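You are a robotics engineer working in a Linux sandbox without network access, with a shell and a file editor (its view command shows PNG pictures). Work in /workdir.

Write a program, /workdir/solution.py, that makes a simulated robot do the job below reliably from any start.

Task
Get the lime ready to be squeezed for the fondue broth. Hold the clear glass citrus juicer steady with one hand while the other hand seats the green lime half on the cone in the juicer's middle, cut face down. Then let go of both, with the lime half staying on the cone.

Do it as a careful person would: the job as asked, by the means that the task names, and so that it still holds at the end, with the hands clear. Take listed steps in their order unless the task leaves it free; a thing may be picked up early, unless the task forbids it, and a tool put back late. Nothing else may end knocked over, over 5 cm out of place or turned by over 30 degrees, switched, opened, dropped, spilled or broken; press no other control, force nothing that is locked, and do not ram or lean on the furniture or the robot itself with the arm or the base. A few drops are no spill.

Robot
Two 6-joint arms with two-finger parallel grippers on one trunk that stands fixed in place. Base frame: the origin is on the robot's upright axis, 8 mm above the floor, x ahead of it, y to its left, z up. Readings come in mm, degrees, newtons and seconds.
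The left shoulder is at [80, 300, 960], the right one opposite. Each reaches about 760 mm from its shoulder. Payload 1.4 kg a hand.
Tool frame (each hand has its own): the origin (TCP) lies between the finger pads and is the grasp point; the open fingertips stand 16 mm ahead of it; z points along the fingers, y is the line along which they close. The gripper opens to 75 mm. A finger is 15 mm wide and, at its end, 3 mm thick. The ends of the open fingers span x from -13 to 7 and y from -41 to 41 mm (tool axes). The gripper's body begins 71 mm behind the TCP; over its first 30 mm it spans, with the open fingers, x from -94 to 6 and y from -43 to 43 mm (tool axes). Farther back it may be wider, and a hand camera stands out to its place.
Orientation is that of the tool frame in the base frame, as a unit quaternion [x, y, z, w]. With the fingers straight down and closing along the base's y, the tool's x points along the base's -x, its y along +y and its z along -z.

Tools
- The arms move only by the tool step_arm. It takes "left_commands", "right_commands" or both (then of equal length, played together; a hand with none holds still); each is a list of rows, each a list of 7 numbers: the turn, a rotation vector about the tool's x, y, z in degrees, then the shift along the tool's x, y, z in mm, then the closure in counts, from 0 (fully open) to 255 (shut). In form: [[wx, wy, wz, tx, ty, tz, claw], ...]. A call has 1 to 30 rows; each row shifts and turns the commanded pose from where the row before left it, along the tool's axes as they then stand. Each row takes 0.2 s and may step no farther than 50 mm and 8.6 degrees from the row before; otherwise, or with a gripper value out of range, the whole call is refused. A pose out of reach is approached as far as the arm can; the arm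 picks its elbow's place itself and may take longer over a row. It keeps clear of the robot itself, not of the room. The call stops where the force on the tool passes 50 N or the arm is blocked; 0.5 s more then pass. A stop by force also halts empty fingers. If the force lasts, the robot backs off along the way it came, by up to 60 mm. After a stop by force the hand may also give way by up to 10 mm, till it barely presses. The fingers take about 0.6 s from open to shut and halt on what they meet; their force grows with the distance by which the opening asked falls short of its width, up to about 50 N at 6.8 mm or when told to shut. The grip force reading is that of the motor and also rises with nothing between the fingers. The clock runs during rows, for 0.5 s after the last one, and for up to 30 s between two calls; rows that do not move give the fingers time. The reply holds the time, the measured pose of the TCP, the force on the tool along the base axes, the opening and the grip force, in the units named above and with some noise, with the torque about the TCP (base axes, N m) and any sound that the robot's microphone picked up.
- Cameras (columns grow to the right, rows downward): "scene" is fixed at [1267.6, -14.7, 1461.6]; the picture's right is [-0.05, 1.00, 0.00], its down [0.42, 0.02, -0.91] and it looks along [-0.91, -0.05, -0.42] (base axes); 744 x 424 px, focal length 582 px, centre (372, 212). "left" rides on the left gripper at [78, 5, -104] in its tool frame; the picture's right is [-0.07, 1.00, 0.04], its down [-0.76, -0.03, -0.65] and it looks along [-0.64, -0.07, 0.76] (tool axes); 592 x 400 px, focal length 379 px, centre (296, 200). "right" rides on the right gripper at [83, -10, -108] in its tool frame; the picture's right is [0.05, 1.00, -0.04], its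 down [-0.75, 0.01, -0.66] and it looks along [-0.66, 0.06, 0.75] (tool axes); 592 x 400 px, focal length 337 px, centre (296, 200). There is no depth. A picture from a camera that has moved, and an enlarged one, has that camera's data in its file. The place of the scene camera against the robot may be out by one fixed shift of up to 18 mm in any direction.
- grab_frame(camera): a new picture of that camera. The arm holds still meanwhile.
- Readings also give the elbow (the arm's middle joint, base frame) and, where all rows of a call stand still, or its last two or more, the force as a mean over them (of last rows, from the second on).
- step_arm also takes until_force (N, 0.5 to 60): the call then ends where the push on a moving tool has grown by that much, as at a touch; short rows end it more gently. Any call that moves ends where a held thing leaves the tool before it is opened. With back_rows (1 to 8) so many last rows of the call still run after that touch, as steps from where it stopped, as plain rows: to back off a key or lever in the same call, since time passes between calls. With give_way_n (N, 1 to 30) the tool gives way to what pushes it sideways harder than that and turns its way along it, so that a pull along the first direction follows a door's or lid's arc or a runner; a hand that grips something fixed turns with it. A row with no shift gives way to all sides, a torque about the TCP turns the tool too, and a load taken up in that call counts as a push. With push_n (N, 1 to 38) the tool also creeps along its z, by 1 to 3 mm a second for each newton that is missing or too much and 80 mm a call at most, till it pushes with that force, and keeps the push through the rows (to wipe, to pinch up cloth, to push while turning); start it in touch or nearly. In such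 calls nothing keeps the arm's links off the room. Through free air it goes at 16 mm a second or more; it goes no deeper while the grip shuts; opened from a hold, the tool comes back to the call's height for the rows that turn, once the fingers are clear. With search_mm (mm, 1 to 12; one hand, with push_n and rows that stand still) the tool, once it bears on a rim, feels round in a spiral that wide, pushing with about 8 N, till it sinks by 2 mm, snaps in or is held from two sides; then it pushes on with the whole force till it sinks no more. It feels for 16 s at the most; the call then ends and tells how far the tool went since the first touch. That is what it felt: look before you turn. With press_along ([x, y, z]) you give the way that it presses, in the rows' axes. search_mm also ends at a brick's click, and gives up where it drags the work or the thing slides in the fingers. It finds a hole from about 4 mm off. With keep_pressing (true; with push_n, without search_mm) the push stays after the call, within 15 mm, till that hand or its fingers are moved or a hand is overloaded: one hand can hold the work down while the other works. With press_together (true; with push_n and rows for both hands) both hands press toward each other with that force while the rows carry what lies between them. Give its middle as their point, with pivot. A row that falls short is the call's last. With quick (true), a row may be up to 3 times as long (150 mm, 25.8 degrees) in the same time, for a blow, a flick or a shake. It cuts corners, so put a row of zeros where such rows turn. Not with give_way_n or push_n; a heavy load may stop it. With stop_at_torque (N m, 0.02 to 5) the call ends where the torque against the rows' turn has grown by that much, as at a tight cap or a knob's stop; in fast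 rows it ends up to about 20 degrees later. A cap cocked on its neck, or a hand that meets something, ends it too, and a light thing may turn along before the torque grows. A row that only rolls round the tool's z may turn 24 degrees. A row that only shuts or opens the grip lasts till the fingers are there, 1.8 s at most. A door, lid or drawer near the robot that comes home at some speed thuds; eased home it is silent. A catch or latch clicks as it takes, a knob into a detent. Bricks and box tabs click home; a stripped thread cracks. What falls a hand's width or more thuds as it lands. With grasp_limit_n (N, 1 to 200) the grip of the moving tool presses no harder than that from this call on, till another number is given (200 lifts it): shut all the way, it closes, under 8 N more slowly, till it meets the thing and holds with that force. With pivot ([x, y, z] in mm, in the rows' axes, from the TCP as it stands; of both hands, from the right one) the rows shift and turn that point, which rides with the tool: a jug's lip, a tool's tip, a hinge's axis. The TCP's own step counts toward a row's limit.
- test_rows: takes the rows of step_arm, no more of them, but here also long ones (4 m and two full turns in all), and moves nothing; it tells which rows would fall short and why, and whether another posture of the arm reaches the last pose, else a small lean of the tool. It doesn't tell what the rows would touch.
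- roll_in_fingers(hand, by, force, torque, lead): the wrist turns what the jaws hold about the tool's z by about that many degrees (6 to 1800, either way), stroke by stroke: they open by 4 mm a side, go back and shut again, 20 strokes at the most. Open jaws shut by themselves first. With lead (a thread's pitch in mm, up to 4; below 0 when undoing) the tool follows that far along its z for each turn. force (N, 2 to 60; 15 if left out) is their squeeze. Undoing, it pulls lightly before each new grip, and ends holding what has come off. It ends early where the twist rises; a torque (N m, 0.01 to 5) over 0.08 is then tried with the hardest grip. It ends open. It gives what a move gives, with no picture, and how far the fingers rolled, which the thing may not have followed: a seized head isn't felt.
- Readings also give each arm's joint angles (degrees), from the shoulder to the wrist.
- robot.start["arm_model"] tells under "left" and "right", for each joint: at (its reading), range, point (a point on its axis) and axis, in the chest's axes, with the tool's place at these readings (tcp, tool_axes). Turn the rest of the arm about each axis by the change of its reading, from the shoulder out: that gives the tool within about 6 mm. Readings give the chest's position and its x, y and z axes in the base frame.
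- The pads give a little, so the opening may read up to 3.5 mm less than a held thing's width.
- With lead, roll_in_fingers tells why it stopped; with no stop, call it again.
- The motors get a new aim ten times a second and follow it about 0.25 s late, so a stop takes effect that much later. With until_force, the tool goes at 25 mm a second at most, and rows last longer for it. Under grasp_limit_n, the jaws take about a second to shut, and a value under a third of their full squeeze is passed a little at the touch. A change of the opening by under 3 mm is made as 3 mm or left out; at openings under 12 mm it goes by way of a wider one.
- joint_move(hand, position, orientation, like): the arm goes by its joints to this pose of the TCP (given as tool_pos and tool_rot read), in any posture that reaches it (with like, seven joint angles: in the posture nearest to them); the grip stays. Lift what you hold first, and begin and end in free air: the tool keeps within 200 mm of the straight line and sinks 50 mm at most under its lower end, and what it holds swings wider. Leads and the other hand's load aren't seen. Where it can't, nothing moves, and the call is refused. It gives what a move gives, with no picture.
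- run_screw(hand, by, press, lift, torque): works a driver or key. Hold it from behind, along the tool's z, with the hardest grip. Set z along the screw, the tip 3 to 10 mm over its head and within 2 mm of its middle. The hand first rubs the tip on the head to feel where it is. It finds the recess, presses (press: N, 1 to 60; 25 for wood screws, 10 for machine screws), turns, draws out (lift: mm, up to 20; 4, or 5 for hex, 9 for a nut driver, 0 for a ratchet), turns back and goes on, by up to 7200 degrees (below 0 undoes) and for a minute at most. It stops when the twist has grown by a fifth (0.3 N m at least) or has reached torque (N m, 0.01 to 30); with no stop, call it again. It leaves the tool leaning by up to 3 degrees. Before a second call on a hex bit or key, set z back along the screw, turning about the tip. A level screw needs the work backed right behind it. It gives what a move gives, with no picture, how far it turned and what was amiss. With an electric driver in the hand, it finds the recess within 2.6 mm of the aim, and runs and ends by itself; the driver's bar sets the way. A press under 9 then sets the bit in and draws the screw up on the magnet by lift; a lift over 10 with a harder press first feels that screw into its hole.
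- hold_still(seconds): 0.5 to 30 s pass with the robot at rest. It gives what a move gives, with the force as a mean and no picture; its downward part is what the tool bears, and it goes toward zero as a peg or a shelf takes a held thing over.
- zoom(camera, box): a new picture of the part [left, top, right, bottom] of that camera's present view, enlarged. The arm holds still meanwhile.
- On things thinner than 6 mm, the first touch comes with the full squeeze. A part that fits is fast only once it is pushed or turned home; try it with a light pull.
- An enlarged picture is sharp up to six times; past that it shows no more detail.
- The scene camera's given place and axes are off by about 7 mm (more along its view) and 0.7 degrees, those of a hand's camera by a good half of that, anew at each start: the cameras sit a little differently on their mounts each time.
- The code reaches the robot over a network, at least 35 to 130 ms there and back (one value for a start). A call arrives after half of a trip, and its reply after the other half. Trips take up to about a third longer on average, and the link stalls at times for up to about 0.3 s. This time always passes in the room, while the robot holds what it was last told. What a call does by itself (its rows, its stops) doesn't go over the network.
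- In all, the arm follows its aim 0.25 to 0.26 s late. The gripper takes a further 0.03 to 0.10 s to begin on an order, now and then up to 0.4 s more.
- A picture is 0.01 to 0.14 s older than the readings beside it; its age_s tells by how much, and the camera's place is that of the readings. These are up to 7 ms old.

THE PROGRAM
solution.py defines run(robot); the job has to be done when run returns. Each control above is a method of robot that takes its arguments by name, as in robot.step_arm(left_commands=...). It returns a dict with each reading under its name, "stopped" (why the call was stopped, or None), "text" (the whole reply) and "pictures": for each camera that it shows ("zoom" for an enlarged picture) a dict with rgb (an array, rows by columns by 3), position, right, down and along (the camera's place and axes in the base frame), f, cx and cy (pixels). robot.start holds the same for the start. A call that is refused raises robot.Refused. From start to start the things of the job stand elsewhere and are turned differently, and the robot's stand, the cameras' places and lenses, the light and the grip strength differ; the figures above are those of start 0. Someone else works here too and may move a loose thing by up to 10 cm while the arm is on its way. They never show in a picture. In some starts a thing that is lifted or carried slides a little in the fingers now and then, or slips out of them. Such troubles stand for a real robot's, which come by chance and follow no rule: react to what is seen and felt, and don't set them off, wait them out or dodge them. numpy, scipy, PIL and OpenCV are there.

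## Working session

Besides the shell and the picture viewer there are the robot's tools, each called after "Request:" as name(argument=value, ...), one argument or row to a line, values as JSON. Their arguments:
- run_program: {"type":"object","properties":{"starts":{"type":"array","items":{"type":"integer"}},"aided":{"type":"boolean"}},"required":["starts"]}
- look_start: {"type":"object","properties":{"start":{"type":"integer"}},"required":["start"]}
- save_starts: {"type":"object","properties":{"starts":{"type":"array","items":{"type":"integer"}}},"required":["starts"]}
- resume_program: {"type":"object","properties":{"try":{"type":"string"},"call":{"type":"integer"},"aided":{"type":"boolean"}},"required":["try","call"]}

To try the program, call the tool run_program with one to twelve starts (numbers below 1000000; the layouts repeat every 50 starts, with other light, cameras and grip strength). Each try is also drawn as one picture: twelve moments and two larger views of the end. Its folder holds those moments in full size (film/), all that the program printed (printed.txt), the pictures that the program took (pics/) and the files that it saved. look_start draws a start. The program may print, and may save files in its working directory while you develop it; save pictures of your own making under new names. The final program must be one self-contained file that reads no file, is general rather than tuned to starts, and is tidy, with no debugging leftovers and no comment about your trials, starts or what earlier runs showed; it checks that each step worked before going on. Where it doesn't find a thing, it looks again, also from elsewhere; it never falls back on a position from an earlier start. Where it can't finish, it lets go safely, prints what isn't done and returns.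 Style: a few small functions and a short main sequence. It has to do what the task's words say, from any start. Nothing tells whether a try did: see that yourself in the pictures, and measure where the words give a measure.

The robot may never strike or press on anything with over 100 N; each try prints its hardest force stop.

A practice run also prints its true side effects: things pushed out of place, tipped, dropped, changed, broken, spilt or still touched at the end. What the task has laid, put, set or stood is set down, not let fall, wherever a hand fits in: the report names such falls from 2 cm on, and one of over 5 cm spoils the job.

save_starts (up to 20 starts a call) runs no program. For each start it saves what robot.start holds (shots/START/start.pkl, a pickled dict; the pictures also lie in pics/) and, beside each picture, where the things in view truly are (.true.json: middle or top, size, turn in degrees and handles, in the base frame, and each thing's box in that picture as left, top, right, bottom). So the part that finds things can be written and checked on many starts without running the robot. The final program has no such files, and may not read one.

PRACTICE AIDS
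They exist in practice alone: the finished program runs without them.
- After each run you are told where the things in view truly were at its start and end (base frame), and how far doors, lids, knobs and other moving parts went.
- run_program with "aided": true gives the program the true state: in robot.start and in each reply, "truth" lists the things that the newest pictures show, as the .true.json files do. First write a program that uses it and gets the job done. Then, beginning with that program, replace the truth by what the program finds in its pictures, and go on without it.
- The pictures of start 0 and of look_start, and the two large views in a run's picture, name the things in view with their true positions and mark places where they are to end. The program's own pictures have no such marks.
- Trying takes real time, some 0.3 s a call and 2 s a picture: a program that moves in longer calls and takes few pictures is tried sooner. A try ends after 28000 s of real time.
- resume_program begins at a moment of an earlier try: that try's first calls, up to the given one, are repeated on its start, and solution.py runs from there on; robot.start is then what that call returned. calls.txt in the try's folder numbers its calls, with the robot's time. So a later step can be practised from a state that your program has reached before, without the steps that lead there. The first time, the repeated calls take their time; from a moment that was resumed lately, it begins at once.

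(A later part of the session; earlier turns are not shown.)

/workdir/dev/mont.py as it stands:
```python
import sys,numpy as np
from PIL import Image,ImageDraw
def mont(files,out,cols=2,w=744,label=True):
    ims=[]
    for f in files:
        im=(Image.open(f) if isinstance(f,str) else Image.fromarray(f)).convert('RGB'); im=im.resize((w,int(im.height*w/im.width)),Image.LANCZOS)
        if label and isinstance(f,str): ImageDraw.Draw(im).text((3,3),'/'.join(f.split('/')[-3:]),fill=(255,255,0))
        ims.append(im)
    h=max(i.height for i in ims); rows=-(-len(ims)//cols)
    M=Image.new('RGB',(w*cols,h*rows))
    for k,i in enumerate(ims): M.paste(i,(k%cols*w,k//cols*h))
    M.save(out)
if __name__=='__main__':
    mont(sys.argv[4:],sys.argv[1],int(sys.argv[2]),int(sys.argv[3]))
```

```bash
cd /workdir && cat src/a_kin.py src/b_view.py src/c_arm.py
```

```text
"""Seats a lime half on a glass juicer's cone while the other hand holds the juicer by its rim.

Lengths are in mm. A thing's place is (x, y, z, size): the middle of its underside and its size against the nominal one.
"""
import copy

import cv2
import numpy as np
from scipy import optimize, spatial
from scipy.spatial.transform import Rotation

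SIDE = {"left": 1, "right": -1}
UP = np.array([0.0, 0.0, 1.0])
UPPER_ARM, FOREARM, ELBOW_KINK = 264.0, np.hypot(245, 60), np.arctan2(60, 245)
JOINT_LOW = np.radians([-100, -60, 20, -87, -85, -117])
JOINT_HIGH = np.radians([100, 115, 160, 87, 85, 117])
FINGERS_DOWN = np.radians([0, 5, 87.5, 87.5, 0, 0])
SAG = np.radians([0, 0.45, 0.1, 0, 0, 0])
RIM_OPENING = 56
AWKWARD, IMPOSSIBLE = 1.5, 40
RANDOM = np.random.default_rng(0)


class Unfinished(Exception):
    """A step that cannot be done."""


# Geometry


def turn(axis, angle):
    """Rotation matrices about a base axis (0, 1, 2) for any array of angles in radians."""
    angle = np.asarray(angle, float)
    i, j = (axis + 1) % 3, (axis + 2) % 3
    rot = np.zeros(angle.shape + (3, 3))
    rot[..., axis, axis] = 1
    rot[..., i, i] = rot[..., j, j] = np.cos(angle)
    rot[..., j, i], rot[..., i, j] = np.sin(angle), -np.sin(angle)
    return rot


def rotation(vector):
    return Rotation.from_rotvec(vector, degrees=True).as_matrix()


def unit(v):
    return v / np.linalg.norm(v, axis=-1, keepdims=True)


def circle(count):
    return turn(2, np.arange(count) * 2 * np.pi / count)[:, :, 0]


def grid(*axes):
    return np.stack(np.meshgrid(*axes), -1).reshape(-1, len(axes))


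def forward(base, q):
    """Elbow, wrist and wrist motor, then the TCP and the tool's axes, for joint angles q."""
    q = np.moveaxis(q, -1, 0)
    yaw = turn(2, q[0])
    elbow = base + yaw @ [20, 0, 0] + yaw @ turn(1, q[1]) @ [0, 0, UPPER_ARM]
    wrist = elbow + yaw @ turn(1, q[1] + q[2] - ELBOW_KINK) @ [0, 0, FOREARM]
    link = yaw @ turn(1, q[1] + q[2] + q[3])
    rot = link @ turn(0, -q[4]) @ turn(2, q[5])
    return elbow, wrist, wrist + link @ [-66, 0, 68], wrist + link @ [0, 0, 74] + rot @ [44, 0, 166.3], rot


def inverse(base, pos, rot):
    """Joint angles for tool poses; a pose too far off gives a straight elbow, which is past its limit."""
    centre = pos - rot @ [44, 0, 166.3] - base
    yaw = np.arctan2(centre[..., 1], centre[..., 0])
    local = turn(2, -yaw) @ rot
    pitch = np.arctan2(local[..., 0, 2], local[..., 2, 2]) % (2 * np.pi)
    out = np.hypot(centre[..., 0], centre[..., 1]) - 20 - 74 * np.sin(pitch)
    rise = centre[..., 2] - 74 * np.cos(pitch)
    bend = np.arccos(np.clip((out**2 + rise**2 - UPPER_ARM**2 - FOREARM**2) / (2 * UPPER_ARM * FOREARM), -1, 1))
    shoulder = np.arctan2(out, rise) - np.arctan2(FOREARM * np.sin(bend), UPPER_ARM + FOREARM * np.cos(bend))
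    return np.stack([yaw, shoulder, bend + ELBOW_KINK, pitch - shoulder - bend - ELBOW_KINK,
                     np.arcsin(np.clip(local[..., 1, 2], -1, 1)), np.arctan2(local[..., 1, 0], local[..., 1, 1])], -1)


def reachable(q):
    return np.minimum(q - JOINT_LOW, JOINT_HIGH - q).min(-1) > np.radians(1)


# Seeing


class View:
    """A picture and its camera. 'free' marks the pixels that the gripper doesn't hide."""

    def __init__(self, picture):
        self.rgb, self.f = picture["rgb"], picture["f"]
        self.centre = np.array([picture["cx"], picture["cy"]]) - 0.5
        self.pos = np.array(picture["position"], float)
        self.rot = Rotation.from_matrix(np.column_stack([picture[k] for k in ("right", "down", "along")])).as_matrix()
        self.grey = cv2.cvtColor(self.rgb, cv2.COLOR_RGB2GRAY)
        self.free = np.ones(self.grey.shape, np.uint8)

    def project(self, points):
        local = (points - self.pos) @ self.rot
        pixels = self.centre + self.f * local[..., :2] / np.maximum(local[..., 2:], 1)
        return np.clip(pixels, -1e4, 1e4).astype(np.float32)

    def rays(self, pixels):
        flat = (pixels - self.centre) / self.f
        return unit(np.concatenate([flat, np.ones_like(flat[..., :1])], -1) @ self.rot.T)

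    def homography(self, z):
        """Takes (x, y) on the level plane at height z to pixels."""
        lens = np.array([[self.f, 0, self.centre[0]], [0, self.f, self.centre[1]], [0, 0, 1]])
        return lens @ self.rot.T @ np.column_stack([[1, 0, 0], [0, 1, 0], z * UP - self.pos])


def sample(image, pixels):
    return cv2.remap(image, pixels, None, cv2.INTER_LINEAR)


def blurred(image, sigma):
    return cv2.GaussianBlur(image.astype(np.float32), (0, 0), sigma)


class Juicer:
    """Clear glass, known by the thin edges that run along its rim and its floor."""
    name, width, sure = "juicer", 145, 0.3
    rim_radius, rim_height, cone_height, seat_height = 67.5, 34.5, 54, 30

    @staticmethod
    def outline(eye, places):
        rings = np.array([circle(48) * Juicer.rim_radius + Juicer.rim_height * UP, circle(48) * 56.5 + 6.5 * UP])
        return places[:, None, None, :3] + places[:, None, None, 3:] * rings

    @staticmethod
    def evidence(view, pixels, normals, sigma):
        down, right = np.gradient(blurred(np.log(view.grey + 20.0), 0.8))
        energy = right**2 + down**2
        weight = view.free / (blurred(energy, 1) + 4 * np.median(energy) + 1e-9)
        edges = blurred(np.dstack([(right**2 - down**2) * weight, 2 * right * down * weight]), sigma)
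        return (sample(edges, pixels) @ [1, -1j] * normals**2).real


class Fingers:
    """The shut fingers as their own hand's camera sees them, in tool axes."""
    sure = 0.45
    evidence = Juicer.evidence

    @staticmethod
    def outline(eye, places):
        corners = np.array([[6, 0, 16], [6, 1.9, 15.3], [6, 6.2, -10.8], [6, 23, -52.5], [6, 23, -64.3], [6, 0, -64.3]])
        half = np.linspace(corners[:-1], corners[1:], 12, axis=1)[:, 1:-1].reshape(-1, 3)
        return places[:, None, None, :3] + np.vstack([half, half[::-1] * [1, -1, 1]])


class Lime:
    """A dome, known by the fall of green-yellow colour across its outline."""
    name, width, sure = "lime half", 75, 0.45
    radii = np.array([26.3, 26.3, 34])

    @staticmethod
    def outermost(directions):
        return Lime.radii * unit(np.maximum(directions, [-np.inf, -np.inf, 1e-9]) * Lime.radii)

    @staticmethod
    def outline(eye, places):
        sight = unit(places[:, None, :3] - eye)
        across = unit(np.cross(sight, UP))
        outward = circle(40)[:, :1] * across + circle(40)[:, 1:2] * np.cross(sight, across)
        return (places[:, None, :3] + places[:, None, 3:] * Lime.outermost(outward))[:, None]

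    @staticmethod
    def evidence(view, pixels, normals, sigma):
        red, green, blue = cv2.split(blurred(view.rgb, 0.7) + 2)
        colour = np.clip((1 - blue / green) / 0.6, 0, 1) * np.clip((1.5 - red / green) / 0.3, 0, 1)
        down, right = np.gradient(colour) * view.free
        edges = blurred(np.dstack([right, down]), sigma) * -np.sqrt(2 * np.pi * (sigma**2 + 1))
        return (sample(edges, pixels) @ [1, -1j] * normals).real


def agreement(thing, views, places, blur):
    """How well the thing's outline at each place fits the views, seen with a blur in mm."""
    total = shown = 0
    for view in views:
        pixels = view.project(thing.outline(view.pos, places))
        normals = ((np.roll(pixels, 1, 2) - np.roll(pixels, -1, 2)) @ [1j, -1]).reshape(len(places), -1)
        pixels = pixels.reshape(len(places), -1, 2)
        sigma = np.clip(blur * view.f / np.linalg.norm(places[:, :3].mean(0) - view.pos), 0.8, 15)
        free = sample(view.free, pixels)
        total = total + (free * thing.evidence(view, pixels, normals / (abs(normals) + 1e-9), sigma)).mean(1)
        shown = shown + free.mean(1)
    return total / np.maximum(shown, 0.4 + 0.3 * len(views))


def locate(thing, views, guess, reach, count=3000):
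    """The thing's place within reach of the guess, or None where the views don't show it there."""
    places = guess + RANDOM.uniform(-1, 1, (count, 4)) * reach
    for blur in (3, 2.2, 1.5, 1, 0.7, 0.7):
        scores = agreement(thing, views, places, blur)
        best = places[np.argsort(-scores)[:15]]
        places = np.repeat(best, 40, 0) + RANDOM.normal(size=(600, 4)) * [0.7, 0.7, 0.7, 0.005] * blur
        places = np.clip(places, guess - reach, guess + reach)
    return best[:5].mean(0) if scores.max() > thing.sure else None


def follow_corners(views, free):
    """Pixels (view, corner, 2) of corners followed from view to view; NaN where one isn't seen."""
    tracks = np.zeros((len(views), 0, 2), np.float32)
    flow = dict(nextPts=None, winSize=(13, 13), maxLevel=3)
    for i, (old, new) in enumerate(zip(views, views[1:])):
        unused = free.copy()
        for pixel in tracks[i, np.isfinite(tracks[i, :, 0])]:
            cv2.circle(unused, pixel.astype(int), 5, 0, -1)
        corners = cv2.goodFeaturesToTrack(blurred(old.grey, 1), 500, 0.002, 5, mask=unused, blockSize=5)[:, 0]
        tracks = np.pad(tracks, ((0, 0), (len(corners), 0), (0, 0)), constant_values=np.nan)
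        tracks[i, :len(corners)] = corners
        live = np.flatnonzero(np.isfinite(tracks[i, :, 0]))
        warp = new.homography(960) @ np.linalg.inv(old.homography(960))
        aligned = cv2.warpPerspective(new.grey, warp, old.grey.shape[::-1], borderMode=cv2.BORDER_REPLICATE,
                                      flags=cv2.WARP_INVERSE_MAP | cv2.INTER_CUBIC)
        there, found, _ = cv2.calcOpticalFlowPyrLK(old.grey, aligned, tracks[i, live], **flow)
        back, returned, _ = cv2.calcOpticalFlowPyrLK(aligned, old.grey, there, **flow)
        there = cv2.perspectiveTransform(there[:, None], warp)
        good = (found & returned & sample(free, there))[:, 0] > 0
        good &= np.linalg.norm(back - tracks[i, live], axis=1) < 0.4
        tracks[i + 1, live[good]] = there[good, 0]
    return tracks[:, np.isfinite(tracks[..., 0]).sum(0) >= 3]


def triangulate(eyes, rays, seen):
    """The points where the rays (view, corner, 3) meet, and the angle by which each ray misses its point."""
    across = (np.eye(3) - rays[..., None] * rays[..., None, :]) * seen[..., None, None]
    points = np.linalg.solve(across.sum(0), (across @ eyes[:, None, :, None]).sum(0))[..., 0]
    return points, np.cross(unit(points - eyes[:, None]), rays) * seen[..., None]


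# The arms


class Arm:
    """Joint angles are the motors' readings; poses are the true ones, once the joints' offsets are calibrated."""

    def __init__(self, robot, hand):
        self.robot, self.hand = robot, hand
        self.base = np.array([60.0, 300 * SIDE[hand], 960])
        self.offsets, self.opening, self.loaded = np.zeros(6), 75, False
        self.read(robot.start)
        self.aim = self.q
        pos, rot = self.pose()
        self.camera = View(robot.start["pictures"][hand])
        self.camera.pos, self.camera.rot = (self.camera.pos - pos) @ rot, rot.T @ self.camera.rot

    def read(self, reply):
        rot = Rotation.from_quat(reply[self.hand + "_tool_rot"]).as_matrix()
        self.q = inverse(self.base, np.array(reply[self.hand + "_tool_pos"]), rot)
        self.width = reply[self.hand + "_grip_width"]

    def origin(self):
        """The base as the offsets shift it: the TCP reads true with the fingers straight down."""
        return self.base + forward(self.base, FINGERS_DOWN)[3] - forward(self.base, FINGERS_DOWN + self.offsets)[3]

    def pose(self, q=None):
        return forward(self.origin(), (self.q if q is None else q) + self.offsets)[3:]

    def joints(self, pos, rot):
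        return inverse(self.origin(), pos, rot) - self.offsets

    def heading(self, point):
        return np.arctan2(point[1] - self.base[1], point[0] - self.base[0])

    def shifted(self, q, shift):
        """Joints for the TCP shifted from its pose at q, with the tool leaning out as far as the wrist needs."""
        pos, rot = self.pose(q)
        leans = rotation(np.arange(0, 70, 0.5)[:, None] * -turn(2, self.heading(pos))[:, 1])
        options = self.joints(pos + shift, leans @ rot)
        return options[reachable(options).argmax()]

    def spheres(self, q, opening=None):
        """Centres and radii of spheres that fill out the arm; the first five are the load and the fingertips."""
        elbow, wrist, motor, pos, rot = forward(self.origin(), q + self.offsets)
        half = (max(self.opening, self.width) if opening is None else opening) / 2
        side = np.array([[-2, half + 1, 11, 5], [-6, half + 3, -8, 9], [-9, half + 7, -28, 13], [-8, half + 11, -53, 15],
                         [-36, half + 11, -50, 16], [-70, half + 11, -62, 16], [-20, 22, -86, 26], [-68, 22, -86, 27]])
        hand = np.vstack([[0, 0, 0, 16 if self.loaded else -50], np.hstack([side, side * [1, -1, 1, 1]]).reshape(-1, 4),
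                          [-44, 0, -125, 33], [-44, 0, -170, 35], [35, 0, -118, 14],
                          [*(self.camera.pos - 14 * self.camera.rot[:, 2]), 15]])
        links = np.stack([motor, *np.linspace(wrist, elbow, 5)], -2)
        centres = np.concatenate([pos[..., None, :] + hand[:, :3] @ np.swapaxes(rot, -1, -2), links], -2)
        return centres, np.r_[hand[:, 3], 42, 42, 36, 36, 36, 45]

    def unhidden(self, opening):
        """The pixels of the hand's camera that the gripper leaves free."""
        finger = np.array([[x, opening / 2 + y, z] for z, back, thick in ((21, -8, 7), (-60, -95, 36), (-75, -95, 36))
                           for x in (back, 5) for y in (-3, thick)])
        free = np.ones_like(self.camera.free)
        for part in (finger, finger * [1, -1, 1], grid((-97, 9), (-52, 52), (-64, -85))):
            cv2.fillConvexPoly(free, cv2.convexHull(self.camera.project(part).astype(np.int32)), 0)
        return cv2.erode(free, np.ones((7, 7)), borderValue=0)

    def look(self):
        view = View(self.robot.grab_frame(camera=self.hand)["pictures"][self.hand])
        pos, rot = self.pose()
        view.pos, view.rot, view.free = pos + rot @ self.camera.pos, rot @ self.camera.rot, self.unhidden(self.width)
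        return view

    def move(self, *stations, step=30, **options):
        """Goes through the joint stations, about step mm a row. Returns whether it got through without a stop."""
        path = [self.aim]
        for goal in np.clip(stations, JOINT_LOW, JOINT_HIGH):
            pos, rot = self.pose(np.linspace(path[-1], goal, 21))
            way = max(np.linalg.norm(np.diff(pos, axis=0), axis=1).max(),
                      200 * np.linalg.norm(np.diff(rot, axis=0), axis=(1, 2)).max())
            path.extend(np.linspace(path[-1], goal, int(20 * way / step) + 2)[1:])
        pos, rot = forward(self.base, np.array(path))[3:]
        back = Rotation.from_matrix(rot[:-1]).inv()
        rows = np.column_stack([(back * Rotation.from_matrix(rot[1:])).as_rotvec(degrees=True),
                                back.apply(np.diff(pos, axis=0)), [round(255 - 3.4 * self.opening)] * len(back)])
        for first in range(0, len(rows), 30):
            reply = self.robot.step_arm(**{self.hand + "_commands": rows[first:first + 30].tolist()}, **options)
            self.read(reply)
            if reply["stopped"] or "out of reach" in reply["text"]:
                self.aim = self.q
                return False
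        self.aim = path[-1]
        return True

    def settle(self, goal):
        """Goes slowly to the goal and makes up for what the soft joints stay short of it."""
        self.move(goal, step=6)
        for _ in range(4):
            if np.linalg.norm(self.pose()[0] - self.pose(goal)[0]) > 1.5:
                self.move(goal + np.clip(self.aim - goal + 0.8 * (goal - self.q), -0.04, 0.04), step=6)

    def grip(self, opening, force=20):
        self.opening = min(opening, 75)
        self.move(*[self.aim] * 7, grasp_limit_n=force)
```

```bash
cd /workdir && cat src/d_survey.py src/e_counter.py
```

```text
# Surveying the counter


def survey_stations(arm):
    """Two arcs high over the counter's front, with the camera rolled so that it looks down."""
    out = [[-yaw, -12, 68, 76, yaw - 3, 105] for yaw in range(0, 61, 12)]
    home = [[-yaw, -3, 47, 84, yaw - 30, 105] for yaw in range(60, -1, -12)]
    side = SIDE[arm.hand]
    return np.radians(out + home) * [side, 1, 1, 1, side, side]


def raise_arm(arm):
    """Draws the hand in from the counter's edge and takes it up above everything that stands there."""
    pos = arm.pose()[0]
    near = arm.base + 240 * unit((pos - arm.base) * [1, 1, 0])
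    steps = [arm.shifted(arm.q, [*(near - pos)[:2], z - pos[2]]) for z in (pos[2] + 30, 1090, 1240)]
    arm.move(steps[0])
    arm.opening = 0
    if not arm.move(*steps[1:], survey_stations(arm)[0]):
        raise Unfinished(f"the {arm.hand} arm was stopped on its way up")


def calibrate_camera(arm, views):
    """Corrects the camera's place on the hand by where it sees the shut fingers."""
    for view in views:
        view.pos, view.rot, view.free = arm.camera.pos, arm.camera.rot, arm.camera.free
    fingers = locate(Fingers, views[::2], np.zeros(4), np.array([13, 11, 15, 0]), 25000)
    if fingers is not None:
        arm.camera.pos = arm.camera.pos - fingers[:3]


def calibrate_joints(arm, views, joints):
    """Finds the joints' offsets that make the views agree, puts the views right and returns the points they show."""
    free = arm.unhidden(0)
    pixels = follow_corners(views, free)
    seen, rays = np.isfinite(pixels[..., 0]), arm.camera.rays(np.nan_to_num(pixels))
    spread = np.r_[0.3, 0.3, 0.2, 3, 1.5, 2.5, [0.25] * 3, [0.1] * 3 * len(views)]

    def cameras(errors):
        """Errors in degrees: of the six joints, of the camera's mount, and the play in each view."""
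        arm.offsets = SAG + np.radians(errors[:6])
        pos, rot = arm.pose(joints)
        return pos + rot @ arm.camera.pos, rot @ rotation(errors[6:9] + errors[9:].reshape(-1, 3))

    def misfit(x, corners):
        eyes, rot = cameras(x * spread)
        misses = triangulate(eyes, rays[:, corners] @ rot.transpose(0, 2, 1), seen[:, corners])[1]
        return np.r_[0.5 * np.arcsinh(1200 * misses[seen[:, corners]].ravel()), x]

    longest = np.argsort(-seen.sum(0))[:800]
    errors = spread * optimize.least_squares(misfit, 0 * spread, args=(longest,), max_nfev=25).x
    eyes, rot = cameras(errors)
    for view, eye, tool in zip(views, eyes, rot):
        view.pos, view.rot, view.free = eye, tool @ arm.camera.rot, free
    arm.camera.rot = rotation(errors[6:9]) @ arm.camera.rot
    points, misses = triangulate(eyes, rays @ rot.transpose(0, 2, 1), seen)
    return points[np.linalg.norm(misses, axis=2).max(0) < 0.002]


def survey(arm):
    """Looks the counter over and calibrates the arm by it. Returns the views and the points that they show."""
    views, joints = [], []
    for station in survey_stations(arm):
        arm.move(station, station)
        views.append(arm.look())
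        joints.append(arm.q)
    calibrate_camera(arm, [copy.copy(view) for view in views])
    return views, calibrate_joints(arm, views, np.array(joints))


def nearness(centres, radii, obstacles, posts=False):
    """About 1 for each sphere that just touches an obstacle (x, y, z, radius), falling off quickly with the gap."""
    x, y, z = np.ascontiguousarray(np.moveaxis(centres, -1, 0), np.float32)
    gaps = np.full_like(z, 300)
    for ox, oy, oz, radius in obstacles.tolist():
        rise = np.maximum(z - oz, 0) if posts else z - oz
        gaps = np.minimum(gaps, np.sqrt((x - ox)**2 + (y - oy)**2 + rise**2) - radius)
    return np.exp((radii - gaps) / 5).sum(-1)


class Counter:
    """What is known of the counter. Obstacles are upright posts with round tops: (x, y, z, radius)."""

    def __init__(self, robot, arms):
        self.robot, self.arms = robot, arms
        views, points = zip(*[survey(arm) for arm in arms])
        points = np.vstack(points)
        points = points[(points[:, 0] > 280) & (points[:, 0] < 900) & (abs(points[:, 1]) < 560)]
        levels = np.arange(780.0, 1030)
        above = points[:, 2] - levels[:, None] + 4
        self.z = levels[((abs(above - 14) < 14).sum(1) - 3 * (abs(above + 14) < 14).sum(1)).argmax()]
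        self.places = {Juicer: self.find(Juicer, views), Lime: self.find(Lime, views[::-1])}
        points = points[spatial.KDTree(points).query_ball_point(points, 30, return_length=True) >= 3]
        self.surface = spatial.ConvexHull(points[abs(points[:, 2] - self.z - 10) < 20, :2]).equations
        for thing, reach in ((Juicer, [100, 100, 120]), (Lime, [42, 42, 55])):
            points = points[np.linalg.norm((points - self.places[thing][:3]) / reach, axis=1) > 1]
        self.clutter = self.as_posts(points)

    def as_posts(self, points):
        """Only the near side of a tall thing shows, and not always its top, so it gets room to spare."""
        points = points[np.argsort(-points[:, 2])]
        points = points[(points[:, 2] > self.z + 12) & (points[:, 2] < self.z + 260)]
        points = points[np.unique(points[:, :2] // 18, axis=0, return_index=True)[1]]
        height = points[:, 2] - self.z
        tops = self.z + np.interp(height, [4, 50, 65, 125, 145, 260], [0, 46, 80, 130, 205, 230])
        return np.column_stack([points[:, :2], tops, np.interp(height, [50, 65], [4, 22])])

    def find(self, thing, sets_of_views):
        """Searches the whole work area in each set of views, and then with the scene camera."""
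        raised = 15 * (thing is Lime)
        middle, reach = np.array([580, 0, self.z + raised, self.z / 985]), np.array([270, 340, 10 + raised, 0.04])
        for views in [*sets_of_views, None]:
            views = views or [View(self.robot.grab_frame(camera="scene")["pictures"]["scene"])]
            place = locate(thing, views, middle, reach, 30000)
            if place is not None:
                return place
        raise Unfinished(f"the {thing.name} is nowhere to be seen")

    def posts(self, *things):
        posts = [self.clutter]
        if Juicer in things:
            shape = np.vstack([np.column_stack([circle(24) * 68 + 27 * UP, [8] * 24]), [0, 0, 36, 18]])
            posts.append(self.places[Juicer] * [1, 1, 1, 0] + self.places[Juicer][3] * shape)
        if Lime in things:
            posts.append([*(self.places[Lime][:3] + 7 * UP), 27])
        return np.vstack(posts)

    def other(self, arm):
        return next(other for other in self.arms if other is not arm)

    def crowding(self, arm, q, things, opening=None, touching=False):
        """How near the arm at q comes to the clutter, the things, the other arm and the counter."""
        centres, radii = arm.spheres(q, opening)
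        other = self.other(arm)
        low = np.exp((self.z + radii - centres[..., 2]) / 3)[..., 5 * touching:].sum(-1)
        return (low + nearness(centres, radii, self.posts(*things), posts=True)
                + nearness(centres, radii, np.column_stack(other.spheres(other.q))))

    def best_pose(self, arm, pos, rot, cost, things, **how):
        """The joints and cost of the cheapest of the poses, counting how crowded it is at it and just above it."""
        q = arm.joints(pos, rot)
        cost = np.where(reachable(q), cost, np.inf)
        few = np.argsort(cost)[:2500]
        cost = cost[few] + self.crowding(arm, q[few], things, **how)
        cost += self.crowding(arm, arm.joints(pos[few] + approach(rot[few]), rot[few]), things, **how)
        return q[few[cost.argmin()]], cost.min()

    def travel(self, arm, goal):
        """Goes to the goal by the shortest way that keeps clear, drawing in or rising where it must."""
        things = [Juicer] if arm.loaded else [Juicer, Lime]

        def detours(q):
            pos = arm.pose(q)[0]
            inward = arm.base + 240 * turn(2, arm.heading(pos))[:, 0] - pos
            return np.array([arm.shifted(q, [*(share * inward[:2]), min(rise, max(1280 - pos[2], 0))])
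                             for share in (0, 0.25, 0.6, 1) for rise in (0, 35, 110, 260)])

        def leg(start, end):
            path = np.linspace(*np.broadcast_arrays(start, end), 22)
            length = np.linalg.norm(np.diff(arm.pose(path)[0], axis=0), axis=-1).sum(0)
            return length / 1000 + 0.5 * self.crowding(arm, path[1:], things).sum(0) * np.minimum(length / 100, 2)

        out, back = detours(arm.aim), detours(goal)
        cost = leg(arm.aim, out)[:, None] + leg(out[:, None], back) + leg(back, goal)
        i, j = np.unravel_index(cost.argmin(), cost.shape)
        return arm.move(out[i], back[j], goal, step=15 if arm.loaded else 30)

    def viewpoint(self, arm, thing, dip):
        """Joints from which the camera sees all of the thing from close by, looking down by about dip degrees."""
        count, place = 40000, self.places[thing]
        rot = tool_turns(arm, place, RANDOM.uniform([-50, 0, -115], [50, 90, 115], (count, 3)))
        pixels = RANDOM.uniform(0, 1, (count, 2)) * arm.camera.centre * [2, 1.3]
        sight, distance = np.einsum("nij,nj->ni", rot, arm.camera.rays(pixels)), RANDOM.uniform(190, 450, count)
        pos = place[:3] + 18 * UP - sight * distance[:, None] - rot @ arm.camera.pos
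        hull = place[:3] + np.vstack([circle(8) * thing.width / 2 + z * UP for z in (0, 38)])
        hidden = 1 - sample(arm.unhidden(0), arm.camera.project((hull - pos[:, None]) @ rot).reshape(200, -1, 2))
        wanted = turn(2, arm.heading(place)) @ turn(1, np.radians(dip))[:, 0]
        cost = distance / 250 + 2 * ((sight - wanted)**2).sum(1) + 3 * hidden.reshape(count, -1).mean(1)
        cost += 0.1 * abs(arm.joints(pos, rot) - arm.q).sum(1) + np.exp((self.z + 60 - pos[:, 2]) / 10)
        return self.best_pose(arm, pos, rot, cost / 4, [Juicer, Lime])[0]

    def looks(self, arm, stations):
        views = []
        for station in stations:
            self.travel(arm, station)
            views.append(arm.look())
        return views

    def inspect(self, arm, thing):
        """Places a thing exactly, by a steep and a flat look from close by; seeks it anew if it has gone."""
        arm.opening = 0
        for _ in range(3):
            views = self.looks(arm, (self.viewpoint(arm, thing, dip) for dip in (65, 22)))
            place = locate(thing, views, self.places[thing], np.array([22, 22, 16, 0.05]), 12000)
            if place is not None:
                self.places[thing] = place
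                return place
            self.places[thing] = self.find(thing, [self.looks(arm, survey_stations(arm)[[4, 6, 8, 11]])])
        raise Unfinished(f"the {thing.name} can't be made out from close by")
```

```bash
cd /workdir && cat src/f_poses.py src/g_steps.py dev/hooks.py dev/rec.py dev/build.sh
```

```text
# Choosing poses


def tool_turns(arm, point, angles):
    """Tool axes for rows of (swing off the arm's heading to the point, tilt from straight down, roll) in degrees."""
    swing, tilt, roll = np.radians(angles).T
    return turn(2, arm.heading(point) + swing) @ turn(1, np.pi - tilt) @ turn(2, roll)


def all_turns(arm, point):
    """Every way to turn the tool at the point, and a small cost for bending the wrist."""
    angles = grid(np.arange(-70, 71, 10), np.arange(0, 89, 2), np.arange(-110, 111, 5))
    return tool_turns(arm, point, angles), ((angles - [0, 38, 0])**2 / np.square([110, 80, 220])).sum(1)


def approach(rot):
    """From a working pose to where the hand waits before it."""
    return 28 * UP - 28 * rot[..., 2]


def pinch_offset(rot, size):
    """From the middle of the lime's cut face to the TCP that pinches it as low down as it can."""
    closing = rot[..., 1]
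    middle = size * (Lime.outermost(closing) + Lime.outermost(-closing)) / 2 - 4 * rot[..., 2]
    return middle * [1, 1, 0] + UP * (abs(rot[..., 2, :]) @ [[4], [24 * size + 2], [16]])


def pick_pose(counter, arm, place, tilt):
    rot, cost = all_turns(arm, place)
    cost += 4 * abs(np.arcsin(rot[:, 2, 1])) + 2 * (np.arccos(-rot[:, 2, 2]) - tilt)**2
    pos = place[:3] + pinch_offset(rot, place[3])
    return counter.best_pose(arm, pos, rot, cost, [Juicer], opening=70, touching=True)


def put_pose(counter, arm, point, face, axis):
    """The pose that has the lime's cut face level on the point; its face's middle and its axis are in tool axes."""
    rot, cost = all_turns(arm, point)
    cost += 25 * (1 - rot[:, 2] @ axis)
    pos = point + 10 * UP - rot @ (face + 10 * axis)
    return counter.best_pose(arm, pos, rot, cost, [], opening=65, touching=True)


def rim_pose(counter, arm, seat):
    """The pose that pinches the juicer's flared wall most squarely, clear of the other arm's joints 'seat'."""
    place = counter.places[Juicer]
    rot, cost = all_turns(arm, place)
    skews = np.radians([-30, -15, 0, 15, 30, 150, 165, 180, 195, 210])
    outward = unit((rot[:, :, 1] * [1, 1, 0] + 1e-9) @ turn(2, skews))
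    cost = cost + 16 * (1 - abs((unit(outward - 0.25 * UP) * rot[:, :, 1]).sum(-1)))
    pos = place[:3] + place[3] * (65 * outward + 20 * UP) + UP * (abs(rot[:, 2]) @ [[4], [6], [16]])
    q = arm.joints(pos, rot)
    fit = reachable(q) & (cost < 5)
    cost[fit] += nearness(*arm.spheres(q[fit], 14), np.column_stack(counter.other(arm).spheres(seat, 66)))
    return counter.best_pose(arm, pos.reshape(-1, 3), np.tile(rot, (len(skews), 1, 1)), np.where(fit, cost, np.inf).ravel(),
                             [Juicer, Lime], opening=RIM_OPENING, touching=True)


def seat_point(counter):
    place = counter.places[Juicer]
    return place[:3] + place[3] * Juicer.seat_height * UP


def usual_seat_pose(counter, arm):
    rot = turn(1, np.radians(180 - 42))
    return put_pose(counter, arm, seat_point(counter), -pinch_offset(rot, 1) @ rot, UP @ rot)


def tilt_at(arm, q):
    return np.arccos(-arm.pose(q)[1][2, 2])


def seating_cost(counter, arm):
    seat, cost = usual_seat_pose(counter, arm)
    fetching = min(pick_pose(counter, arm, counter.places[Lime], tilt_at(arm, seat))[1], AWKWARD)
    return cost + fetching + rim_pose(counter, counter.other(arm), seat)[1]


def handy_spot(counter, giver, taker):
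    """A bare place on the counter where one arm can put the lime and the other can pick it up well."""
    lime = counter.places[Lime]
    spots = grid(np.arange(350, 750, 25), np.arange(-300, 300, 25))
    posts = counter.posts(Juicer)
    room = (spatial.distance.cdist(spots, posts[:, :2]) - posts[:, 3]).min(1)
    inside = -(spots @ counter.surface[:, :2].T + counter.surface[:, 2]).max(1)
    reach = np.maximum(*[np.linalg.norm(spots - arm.base[:2], axis=1) for arm in (giver, taker)])
    rank = np.maximum(reach, 570) + 0.2 * np.linalg.norm(spots - lime[:2], axis=1)
    rank += 20 * np.maximum(70 - room, 0) + 50 * np.maximum(20 - inside, 0)
    places = [np.r_[spot, lime[2:]] for spot in spots[np.argsort(rank)[:8]]]
    return min(places, key=lambda place: sum(pick_pose(counter, arm, place, 0.7)[1] for arm in {giver, taker}))[:3]


# The steps


def let_go(arm, opening):
    arm.grip(opening)
    arm.loaded = False
    arm.move(arm.shifted(arm.q, approach(arm.pose()[1])), step=8)


def holds_rim(arm):
    return arm.opening == 0 and 2 < arm.width < 40


def holds_lime(arm):
    return arm.opening == 0 and 28 < arm.width < 58


def hold_juicer(counter, arm):
    """Pinches the juicer's rim lightly."""
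    for _ in range(4):
        counter.z = counter.inspect(arm, Juicer)[2]
        q, cost = rim_pose(counter, arm, usual_seat_pose(counter, counter.other(arm))[0])
        if cost > IMPOSSIBLE:
            break
        arm.opening = RIM_OPENING
        counter.travel(arm, arm.shifted(q, 45 * UP))
        arm.settle(arm.shifted(q, 22 * UP))
        arm.settle(q)
        arm.grip(0, force=10)
        if holds_rim(arm):
            return
        let_go(arm, RIM_OPENING)
    raise Unfinished("the juicer can't be held")


def pick_lime(counter, arm, q):
    """Picks the lime up. Returns its cut face's middle and its axis in tool axes, or None if that failed."""
    place = counter.places[Lime]
    arm.opening = 75
    counter.travel(arm, arm.shifted(q, approach(arm.pose(q)[1])))
    if locate(Lime, [arm.look()], place, np.array([6, 6, 4, 0.02])) is None:
        return None
    arm.settle(arm.shifted(q, 8 * UP))
    arm.move(arm.shifted(arm.aim, -10 * UP), step=4)
    arm.grip(0)
    pos, rot = arm.pose()
    if holds_lime(arm):
        arm.move(arm.shifted(arm.q, 28 * UP), step=6)
    arm.loaded = holds_lime(arm)
    if not arm.loaded:
        return let_go(arm, 75)
    return ((place[:3] - pos) @ rot) * [1, 0, 1] - (pinch_offset(rot, place[3]) @ rot) * [0, 1, 0], UP @ rot


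def put_lime(counter, arm, point, face, axis):
    """Carries the lime over the point, lowers it till it bears and lets go."""
    q = put_pose(counter, arm, point, face, axis)[0]
    counter.travel(arm, arm.shifted(q, 42 * UP))
    if holds_lime(arm):
        arm.look()
        arm.settle(arm.shifted(q, 28 * UP))
        arm.settle(arm.shifted(q, 14 * UP))
        arm.move(arm.shifted(arm.aim, -20 * UP), step=4)
        counter.places[Lime][:3] = point
    let_go(arm, arm.width + 22)


def seated(counter):
    offset = counter.places[Lime][:3] - seat_point(counter)
    return np.hypot(*offset[:2]) < 12 and abs(offset[2]) < 10


def move_lime(counter, seater, holder):
    """Takes the lime one step on: onto the cone, or first to a handier place. Returns whether it is on the cone."""
    tilt = tilt_at(seater, usual_seat_pose(counter, seater)[0])
    costs = {arm: pick_pose(counter, arm, counter.places[Lime], tilt)[1] for arm in (seater, holder)}
    direct = costs[seater] < AWKWARD
    arm = seater if direct else min(costs, key=costs.get)
    if arm is holder and holds_rim(holder):
        let_go(holder, RIM_OPENING)
    if direct:
        if not holds_rim(holder):
            hold_juicer(counter, holder)
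        counter.inspect(seater, Juicer)
    counter.z = counter.inspect(arm, Lime)[2]
    q, cost = pick_pose(counter, arm, counter.places[Lime], tilt)
    if cost > IMPOSSIBLE:
        raise Unfinished("neither hand can reach the lime half")
    grip = pick_lime(counter, arm, q)
    if grip:
        put_lime(counter, arm, seat_point(counter) if direct else handy_spot(counter, arm, seater), *grip)
    counter.inspect(arm, Lime)
    if arm is holder:
        counter.travel(arm, survey_stations(arm)[0])
    return seated(counter)


def run(robot):
    arms = [Arm(robot, hand) for hand in SIDE]
    counter = None
    try:
        for arm in arms:
            raise_arm(arm)
        counter = Counter(robot, arms)
        seater, holder = sorted(arms, key=lambda arm: seating_cost(counter, arm))
        if not any(move_lime(counter, seater, holder) for _ in range(6)):
            raise Unfinished("it didn't stay there")
        print("The lime half sits on the cone.")
    except (Unfinished, robot.Refused) as trouble:
        print("Not done: the lime half isn't seated on the cone:", trouble)
    for arm in arms:
        if holds_rim(arm):
            let_go(arm, RIM_OPENING)
    for arm in arms if counter else ():
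        counter.travel(arm, survey_stations(arm)[0])

import time,traceback
TR={};ROB=[]
def truth():
    for c in ROB[0].calls[-3:]:
        for t in c[2].get('truth',[]): TR[t['name']]=t
    return TR
def tplace(thing):
    T=truth()
    try:
        if thing is Juicer: J=T['glass citrus juicer'];return np.array([*T['juicer cone']['top'][:2],J['foot_top_z'][0],J['size'][1]/157])
        L=T['lime half'];return np.array([*L['centre'][:2],L['centre'][2]-L['size'][2]/2,(L['size'][0]+L['size'][1])/105.2])
    except KeyError: return np.zeros(4)
def st():
    T=truth();return f"L-J {tplace(Lime)[:3]-tplace(Juicer)[:3]} tiltL {T.get('lime half',{}).get('tilt')} J {tplace(Juicer)[:3]} {T.get('glass citrus juicer',{}).get('tilt')}"
def hook(owner,name,after):
    get=(lambda:owner[name]) if isinstance(owner,dict) else (lambda:getattr(owner,name));f=get()
    def g(*a,**k):
        r=f(*a,**k);m=after(r,*a,**k)
        if m: log(len(ROB[0].calls)-1,name,m)
        return r
    owner.__setitem__(name,g) if isinstance(owner,dict) else setattr(owner,name,g)
def ang(arm,q):
    R=arm.pose(q)[1];return 'tilt %.0f slope %.0f q4 %.0f q5 %.0f'%(*np.degrees([np.arccos(-R[2,2]),np.arcsin(R[2,1]),q[4],q[5]]),)
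G=globals()
hook(G,'locate',lambda r,thing,views,guess,reach,*a:f'{thing.__name__} {len(views)} reach {reach[0]} '+('None' if r is None else f"{'%.2f'%agreement(thing,views,r[None],.7)[0]} {r*[1,1,1,100]}"+('' if thing is Fingers else f' err {(r-tplace(thing))*[1,1,1,100]}')))
hook(G,'survey',lambda r,arm:f'{arm.hand} {np.degrees(arm.offsets)} {len(r[1])}')
for n in('pick_pose','put_pose','rim_pose'): hook(G,n,lambda r,c,arm,*a,**k:f'{arm.hand} cost {r[1]:.2f} {ang(arm,r[0])}')
hook(G,'handy_spot',lambda r,*a:f'{r}')
hook(G,'let_go',lambda r,arm,*a:f'{arm.hand} {st()}')
hook(Counter,'__init__',lambda r,c,*a:f'z {c.z} true {tplace(Juicer)[2]} posts {len(c.clutter)} tall {(c.clutter[:,3]>10).sum()}')
hook(Arm,'settle',lambda r,arm,q,*a:f'{arm.hand} err {arm.pose()[0]-arm.pose(q)[0]} {st()}')
hook(Arm,'grip',lambda r,arm,*a,**k:f'{arm.hand} w {arm.width} tcp-L {arm.pose()[0]-tplace(Lime)[:3]} {st()}')
hook(Arm,'look',lambda r,arm:truth() and None)
_grip=Arm.grip
def snap(p,r=150):
    c=ROB[0].start['pictures']['scene'];d=np.array(p)-c['position'];z=d@c['along'];u=c['cx']+c['f']*(d@c['right'])/z;v=c['cy']+c['f']*(d@c['down'])/z
    a=min(372,r*c['f']/z);b=a*424/744;u=np.clip(u,a,744-a);v=np.clip(v,b,424-b)
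    return ROB[0].zoom(camera='scene',box=[round(float(x),1) for x in (u-a,v-b,u+a,v+b)])
def grip(arm,opening,*a,**k):
    if opening: snap(arm.pose()[0]+15*UP);log(len(ROB[0].calls)-1,'before open',arm.hand,'w',arm.width,'aim-pose',arm.pose(arm.aim)[0]-arm.pose()[0],st())
    _grip(arm,opening,*a,**k)
    if not opening: snap(arm.pose()[0]+15*UP)
Arm.grip=grip
_run=run
def run(robot):
    ROB.append(Rec(robot));truth()
    try: _run(ROB[0])
    finally: ROB[0].save()

import pickle
LOG = open('log.txt', 'w')
def log(*a): print(*a, file=LOG, flush=True)
np.set_printoptions(precision=1, suppress=True, linewidth=170)
class Rec:
    def __init__(s, robot):
        s.robot, s.start, s.Refused, s.calls = robot, robot.start, robot.Refused, [('start', {}, robot.start)]
    def __getattr__(s, name):
        def f(**kw):
            r = getattr(s.robot, name)(**kw); s.calls.append((name, kw, r))
            extra = {k: v for k, v in r.items() if isinstance(v, str) and k != 'text' and 'times' not in k and k != 'taken'}
            if extra: log('   !!', len(s.calls) - 1, name, extra)
            return r
        return f
    def save(s): pickle.dump(s.calls, open('calls.pkl', 'wb'))
#!/bin/sh
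# usage: dev/build.sh [final | extra files before hooks]
cd /workdir
if [ "$1" = final ]; then cat src/[a-z]_*.py > solution.py; else cat src/[a-z]_*.py dev/rec.py "$@" dev/hooks.py > solution.py; fi
python3 -m py_compile solution.py
```

```bash
cd /workdir && for s in 34 25 0; do echo == $s; cut -c1-230 runs/010_start$s/log.txt; done; ls runs/010_start0 runs/010_start0/pics | head -150 | tr '\n' ' '
```

```text
== 34
30 locate Fingers 6 reach 13 0.54 [-1.8 -2.1  4.4  0. ]
30 survey left [-0.   0.5  0.1 -2.2 -2.4 -2.2] 445
54 locate Fingers 6 reach 13 0.51 [ 4.9 -0.4  2.8  0. ]
54 survey right [-0.1  0.4  0.1  3.  -0.3 -2.2] 541
54 locate Juicer 12 reach 270.0 0.53 [594.1  15.  950.4  96.4] err [-5.9  3.  -2.6 -2.4]
54 locate Lime 12 reach 270.0 0.51 [ 541.  -158.5  957.8   97.1] err [-6.  -4.5  4.8 -1.7]
54 __init__ z 949.0 true 953.0 posts 185 tall 17
54 put_pose left cost 0.07 tilt 46 slope -0 q4 3 q5 2
54 pick_pose left cost 0.97 tilt 56 slope 8 q4 3 q5 12
54 rim_pose right cost 0.72 tilt 48 slope 22 q4 24 q5 9
54 put_pose right cost 0.02 tilt 44 slope -0 q4 0 q5 2
54 pick_pose right cost 0.11 tilt 40 slope -0 q4 -15 q5 21
54 rim_pose left cost 0.65 tilt 54 slope -20 q4 -23 q5 -2
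54 put_pose right cost 0.02 tilt 44 slope -0 q4 0 q5 2
54 pick_pose right cost 0.11 tilt 40 slope -0 q4 -15 q5 21
54 pick_pose left cost 1.00 tilt 56 slope 8 q4 3 q5 12
59 locate Juicer 2 reach 22.0 0.41 [593.3  10.2 955.   98.9] err [-6.7 -1.8  2.   0.2]
59 put_pose right cost 3.74 tilt 46 slope 24 q4 19 q5 19
59 rim_pose left cost 0.43 tilt 48 slope -15 q4 -12 q5 -4
61 settle left err [ 0.1  0.9 -1.1] L-J [ -53. -166.    0.] tiltL 0 J [600.  12. 953.] 0
64 settle left err [-0.3 -1.2  0.5] L-J [ -53. -166.    0.] tiltL 0 J [600.  12. 953.] 0
65 grip left w 26.5 tcp-L [ 73.3 222.7  36.3] L-J [ -49. -156.    0.] tiltL 0 J [596.   2. 953.] 0
70 locate Juicer 2 reach 22.0 0.51 [595.7   1.3 953.1  94.5] err [-0.3  0.3  0.1 -4.2]
74 locate Lime 2 reach 22.0 0.53 [ 549.5 -155.1  948.6  102. ] err [ 2.5 -1.1 -4.4  3.2]
74 pick_pose right cost 0.13 tilt 40 slope -0 q4 -15 q5 21
76 locate Lime 1 reach 6.0 0.56 [ 551.  -154.4  948.9  102.6] err [ 4.  -0.4 -4.1  3.7]
78 settle right err [ 0.1 -0.8  0. ] L-J [ -49. -155.    0.] tiltL 0 J [596.   1. 953.] 0
80 grip right w 48.4 tcp-L [ 0.3 -1.8 12.8] L-J [ -48. -153.    0.] tiltL 0 J [596.   1. 953.] 0
82 put_pose right cost 0.19 tilt 46 slope 0 q4 17 q5 -14
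87 settle right err [ 0.  -0.5  1.1] L-J [-4. -7. 55.] tiltL 6 J [595.   1. 953.] 0
91 settle right err [-0.5 -0.1  0.1] L-J [-5. -6. 40.] tiltL 4 J [595.   0. 953.] 0
93 before open right w 48.2 aim-pose [ -2.8   1.2 -12.1] L-J [-2. -1. 31.] tiltL 4 J [595.   0. 953.] 0
94 grip right w 70.3 tcp-L [ 0.2 -0.3 18. ] L-J [ 0. -1. 29.] tiltL 2 J [595.   0. 953.] 0
95 let_go right L-J [ 0. -1. 29.] tiltL 2 J [595.   0. 953.] 0
99 locate Lime 2 reach 22.0 None
108 locate Lime 4 reach 270.0 0.66 [588.6  -8.9 985.4  96.2] err [-5.4 -7.9  3.4 -2.7]
112 locate Lime 2 reach 22.0 0.49 [597.9  -0.3 978.3 101.1] err [ 3.9  0.7 -3.7  2.3]
113 before open left w 26.5 aim-pose [-0.8 -2.   9.6] L-J [-1.  0. 29.] tiltL 2 J [595.  -1. 953.] 0
114 grip left w 56.1 tcp-L [24.9 68.5  9.8] L-J [-1.  0. 29.] tiltL 2 J [595.  -1. 953.] 0
115 let_go left L-J [-1.  0. 29.] tiltL 2 J [595.  -1. 953.] 0
== 25
29 locate Fingers 6 reach 13 0.50 [ 6.4  2.3 -3.9  0. ]
29 survey left [ 0.  -0.1 -0.  -1.   1.2 -1.6] 803
53 locate Fingers 6 reach 13 0.56 [-1.8  1.3  4.9  0. ]
53 survey right [-0.   0.2  0.1 -2.  -1.3  3.4] 843
53 locate Juicer 12 reach 270.0 0.78 [506.3 111.7 925.8  90.7] err [-2.7  5.7  6.8 -4.9]
53 locate Lime 12 reach 270.0 0.71 [ 591.1 -245.4  920.5   91.7] err [-2.9 -3.4  2.  -4.3]
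53 __init__ z 918.0 true 919.0 posts 342 tall 19
53 put_pose left cost 0.00 tilt 42 slope -0 q4 -2 q5 2
53 pick_pose left cost 15.40 tilt 74 slope 52 q4 -10 q5 59
53 rim_pose right cost 0.66 tilt 56 slope 16 q4 36 q5 -12
53 put_pose right cost 0.00 tilt 42 slope -0 q4 2 q5 -4
53 pick_pose right cost 0.01 tilt 40 slope -0 q4 1 q5 -4
53 rim_pose left cost 0.62 tilt 50 slope -19 q4 -41 q5 22
53 put_pose right cost 0.00 tilt 42 slope -0 q4 2 q5 -4
53 pick_pose right cost 0.01 tilt 40 slope -0 q4 1 q5 -4
53 pick_pose left cost 15.40 tilt 74 slope 52 q4 -10 q5 59
57 locate Juicer 2 reach 22.0 0.56 [511.6 108.2 917.7  93.7] err [ 2.6  2.2 -1.3 -1.8]
57 put_pose right cost 0.20 tilt 46 slope 0 q4 26 q5 -30
57 rim_pose left cost 0.41 tilt 46 slope -14 q4 -18 q5 -2
63 settle left err [ 0.2 -0.6 -2.4] L-J [  85.  -348.    -0.5] tiltL 0 J [509. 106. 919.] 0
65 settle left err [-0.6  0.5  0.3] L-J [  85.  -348.    -0.5] tiltL 0 J [509. 106. 919.] 0
66 grip left w 4.8 tcp-L [-62.5 404.4  36.4] L-J [  83.  -345.     2.5] tiltL 0 J [511. 103. 916.] 2
71 locate Juicer 2 reach 22.0 0.44 [514.   96.9 924.2  92.6] err [ 3.  -5.1  7.2 -3. ]
75 locate Lime 2 reach 22.0 0.48 [ 596.2 -245.3  916.2   96.7] err [ 2.2 -3.3 -2.3  0.7]
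75 pick_pose right cost 0.01 tilt 40 slope 0 q4 1 q5 -4
77 locate Lime 1 reach 6.0 None
81 locate Lime 2 reach 22.0 None
89 locate Lime 4 reach 270.0 0.66 [ 611.6 -158.4  913.    93.2] err [ 1.6 -4.4 -5.5 -2.8]
93 locate Lime 2 reach 22.0 None
101 locate Lime 4 reach 270.0 0.69 [ 604.1 -160.   924.6   90.8] err [-5.9 -6.   6.1 -5.2]
105 locate Lime 2 reach 22.0 None
113 locate Lime 4 reach 270.0 0.69 [ 604.7 -160.1  924.2   90.8] err [-5.3 -6.1  5.7 -5.3]
114 before open left w 4.8 aim-pose [-0.4  3.5 -7.8] L-J [  98.  -256.     1.5] tiltL 0 J [512. 102. 917.] 2
115 grip left w 55.8 tcp-L [-78.7 318.7  32.9] L-J [  98.  -257.    -0.5] tiltL 0 J [512. 103. 919.] 0
116 let_go left L-J [  98.  -257.    -0.5] tiltL 0 J [512. 103. 919.] 0
== 0
28 locate Fingers 6 reach 13 0.48 [3.2 0.3 0.5 0. ]
28 survey left [ 0.1 -0.1  0.   3.5  0.3  1.5] 718
52 locate Fingers 6 reach 13 0.51 [-1.6  1.4  2.1  0. ]
52 survey right [ 0.1  0.7  0.1 -1.5 -0.8 -0.7] 597
52 locate Juicer 12 reach 270.0 0.58 [581.6 117.6 965.5  95.1] err [-4.4  5.6  6.5 -4.9]
52 locate Lime 12 reach 270.0 0.74 [ 577.3 -113.8  959.1   98.9] err [-3.7 -6.8  0.1 -0.9]
52 __init__ z 960.0 true 959.0 posts 227 tall 17
52 put_pose left cost 0.00 tilt 42 slope 0 q4 -0 q5 -2
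52 pick_pose left cost 0.22 tilt 50 slope -0 q4 -9 q5 6
52 rim_pose right cost 1.09 tilt 60 slope 26 q4 19 q5 20
52 put_pose right cost 1.03 tilt 58 slope 0 q4 1 q5 0
52 pick_pose right cost 0.35 tilt 46 slope 0 q4 39 q5 -48
52 rim_pose left cost 0.44 tilt 40 slope -16 q4 -20 q5 -1
52 put_pose left cost 0.00 tilt 42 slope 0 q4 -0 q5 -2
52 pick_pose left cost 0.22 tilt 50 slope -0 q4 -9 q5 6
52 pick_pose right cost 0.25 tilt 42 slope 0 q4 35 q5 -49
56 locate Juicer 2 reach 22.0 0.60 [591.9 116.6 949.7  98.8] err [ 5.9  4.6 -9.3 -1.2]
56 put_pose left cost 0.04 tilt 42 slope 0 q4 -8 q5 7
56 rim_pose right cost 0.94 tilt 54 slope 24 q4 8 q5 25
59 settle right err [-0.8  0.6  0.2] L-J [  -5. -219.    0.] tiltL 0 J [586. 112. 959.] 0
64 settle right err [ 1.4  0.5 -1.7] L-J [  -5. -219.    0.] tiltL 0 J [586. 112. 959.] 0
65 grip right w 6.3 tcp-L [ 34.8 162.1  15.9] L-J [ -11. -217.    3.] tiltL 0 J [592. 110. 956.] 3
70 locate Juicer 2 reach 22.0 0.45 [592.3 111.7 963.9  96.5] err [ 0.3  2.7  7.9 -3.5]
74 locate Lime 2 reach 22.0 None
82 locate Lime 4 reach 270.0 None
83 locate Lime 1 reach 270.0 0.80 [ 611.8 -117.6  966.9   97.6] err [ 30.8 -10.6   7.9  -2.2]
87 locate Lime 2 reach 22.0 None
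95 locate Lime 4 reach 270.0 None
96 locate Lime 1 reach 270.0 0.80 [ 620.1 -116.2  973.3   96.2] err [39.1 -9.2 14.3 -3.6]
100 locate Lime 2 reach 22.0 None
108 locate Lime 4 reach 270.0 None
109 locate Lime 1 reach 270.0 0.81 [ 608.1 -117.9  964.2   98. ] err [ 27.1 -10.9   5.2  -1.8]
110 before open right w 6.3 aim-pose [-0.5 -0.9  1.1] L-J [ -12. -215.    3.] tiltL 0 J [593. 108. 956.] 3
111 grip right w 56.0 tcp-L [ 33.2 165.8  22.8] L-J [   1. -246.    0.] tiltL 0 J [580. 139. 959.] 0
112 let_go right L-J [   1. -246.    0.] tiltL 0 J [580. 139. 959.] 0
runs/010_start0: calls.pkl calls.txt film film.png log.txt pics printed.txt solution.py  runs/010_start0/pics: 000_left.json 000_left.png 000_right.json 000_right.png 000_scene.json 000_scene.png 008_left.json 008_left.png 010_left.json 010_left.png 012_left.json 012_left.png 014_left.json 014_left.png 017_left.json 017_left.png 019_left.json 019_left.png 021_left.json 021_left.png 023_left.json 023_left.png 026_left.json 026_left.png 028_left.json 028_left.png 030_left.json 030_left.png 032_left.json 032_left.png 035_right.json 035_right.png 037_right.json 037_right.png 039_right.json 039_right.png 041_right.json 041_right.png 044_right.json 044_right.png 046_right.json 046_right.png 048_right.json 048_right.png 050_right.json 050_right.png 053_right.json 053_right.png 055_right.json 055_right.png 057_right.json 057_right.png 059_right.json 059_right.png 062_right.json 062_right.png 064_right.json 064_right.png 077_zoom.json 077_zoom.png 079_left.json 079_left.png 082_left.json 082_left.png 085_left.json 085_left.png 087_left.json 087_left.png 090_left.json 090_left.png 092_left.json 092_left.png 094_left.json 094_left.png 097_left.json 097_left.png 098_scene.json 098_scene.png 100_left.json 100_left.png 103_left.json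 103_left.png 105_left.json 105_left.png 108_left.json 108_left.png 110_left.json 110_left.png 112_left.json 112_left.png 113_scene.json 113_scene.png 115_left.json 115_left.png 118_left.json 118_left.png 120_left.json 120_left.png 123_left.json 123_left.png 125_left.json 125_left.png 127_left.json 127_left.png 128_scene.json 128_scene.png 129_zoom.json 129_zoom.png 
```

```bash
cd /workdir && python3 dev/mont.py /tmp/m.png 3 592 runs/010_start0/pics/{062_right,064_right,077_zoom,079_left,082_left,085_left,087_left,090_left,129_zoom}.png; ls runs/010_start25/pics/*.png | tail -32 | xargs -n1 basename | tr '\n' ' '
```

```text
052_right.png 054_right.png 057_right.png 059_right.png 061_right.png 064_left.png 066_left.png 079_zoom.png 081_right.png 084_right.png 087_right.png 089_right.png 092_right.png 094_right.png 097_right.png 099_right.png 102_right.png 104_right.png 106_right.png 109_right.png 111_right.png 114_right.png 116_right.png 118_right.png 120_right.png 123_right.png 125_right.png 128_right.png 130_right.png 132_right.png 134_right.png 135_zoom.png 
```

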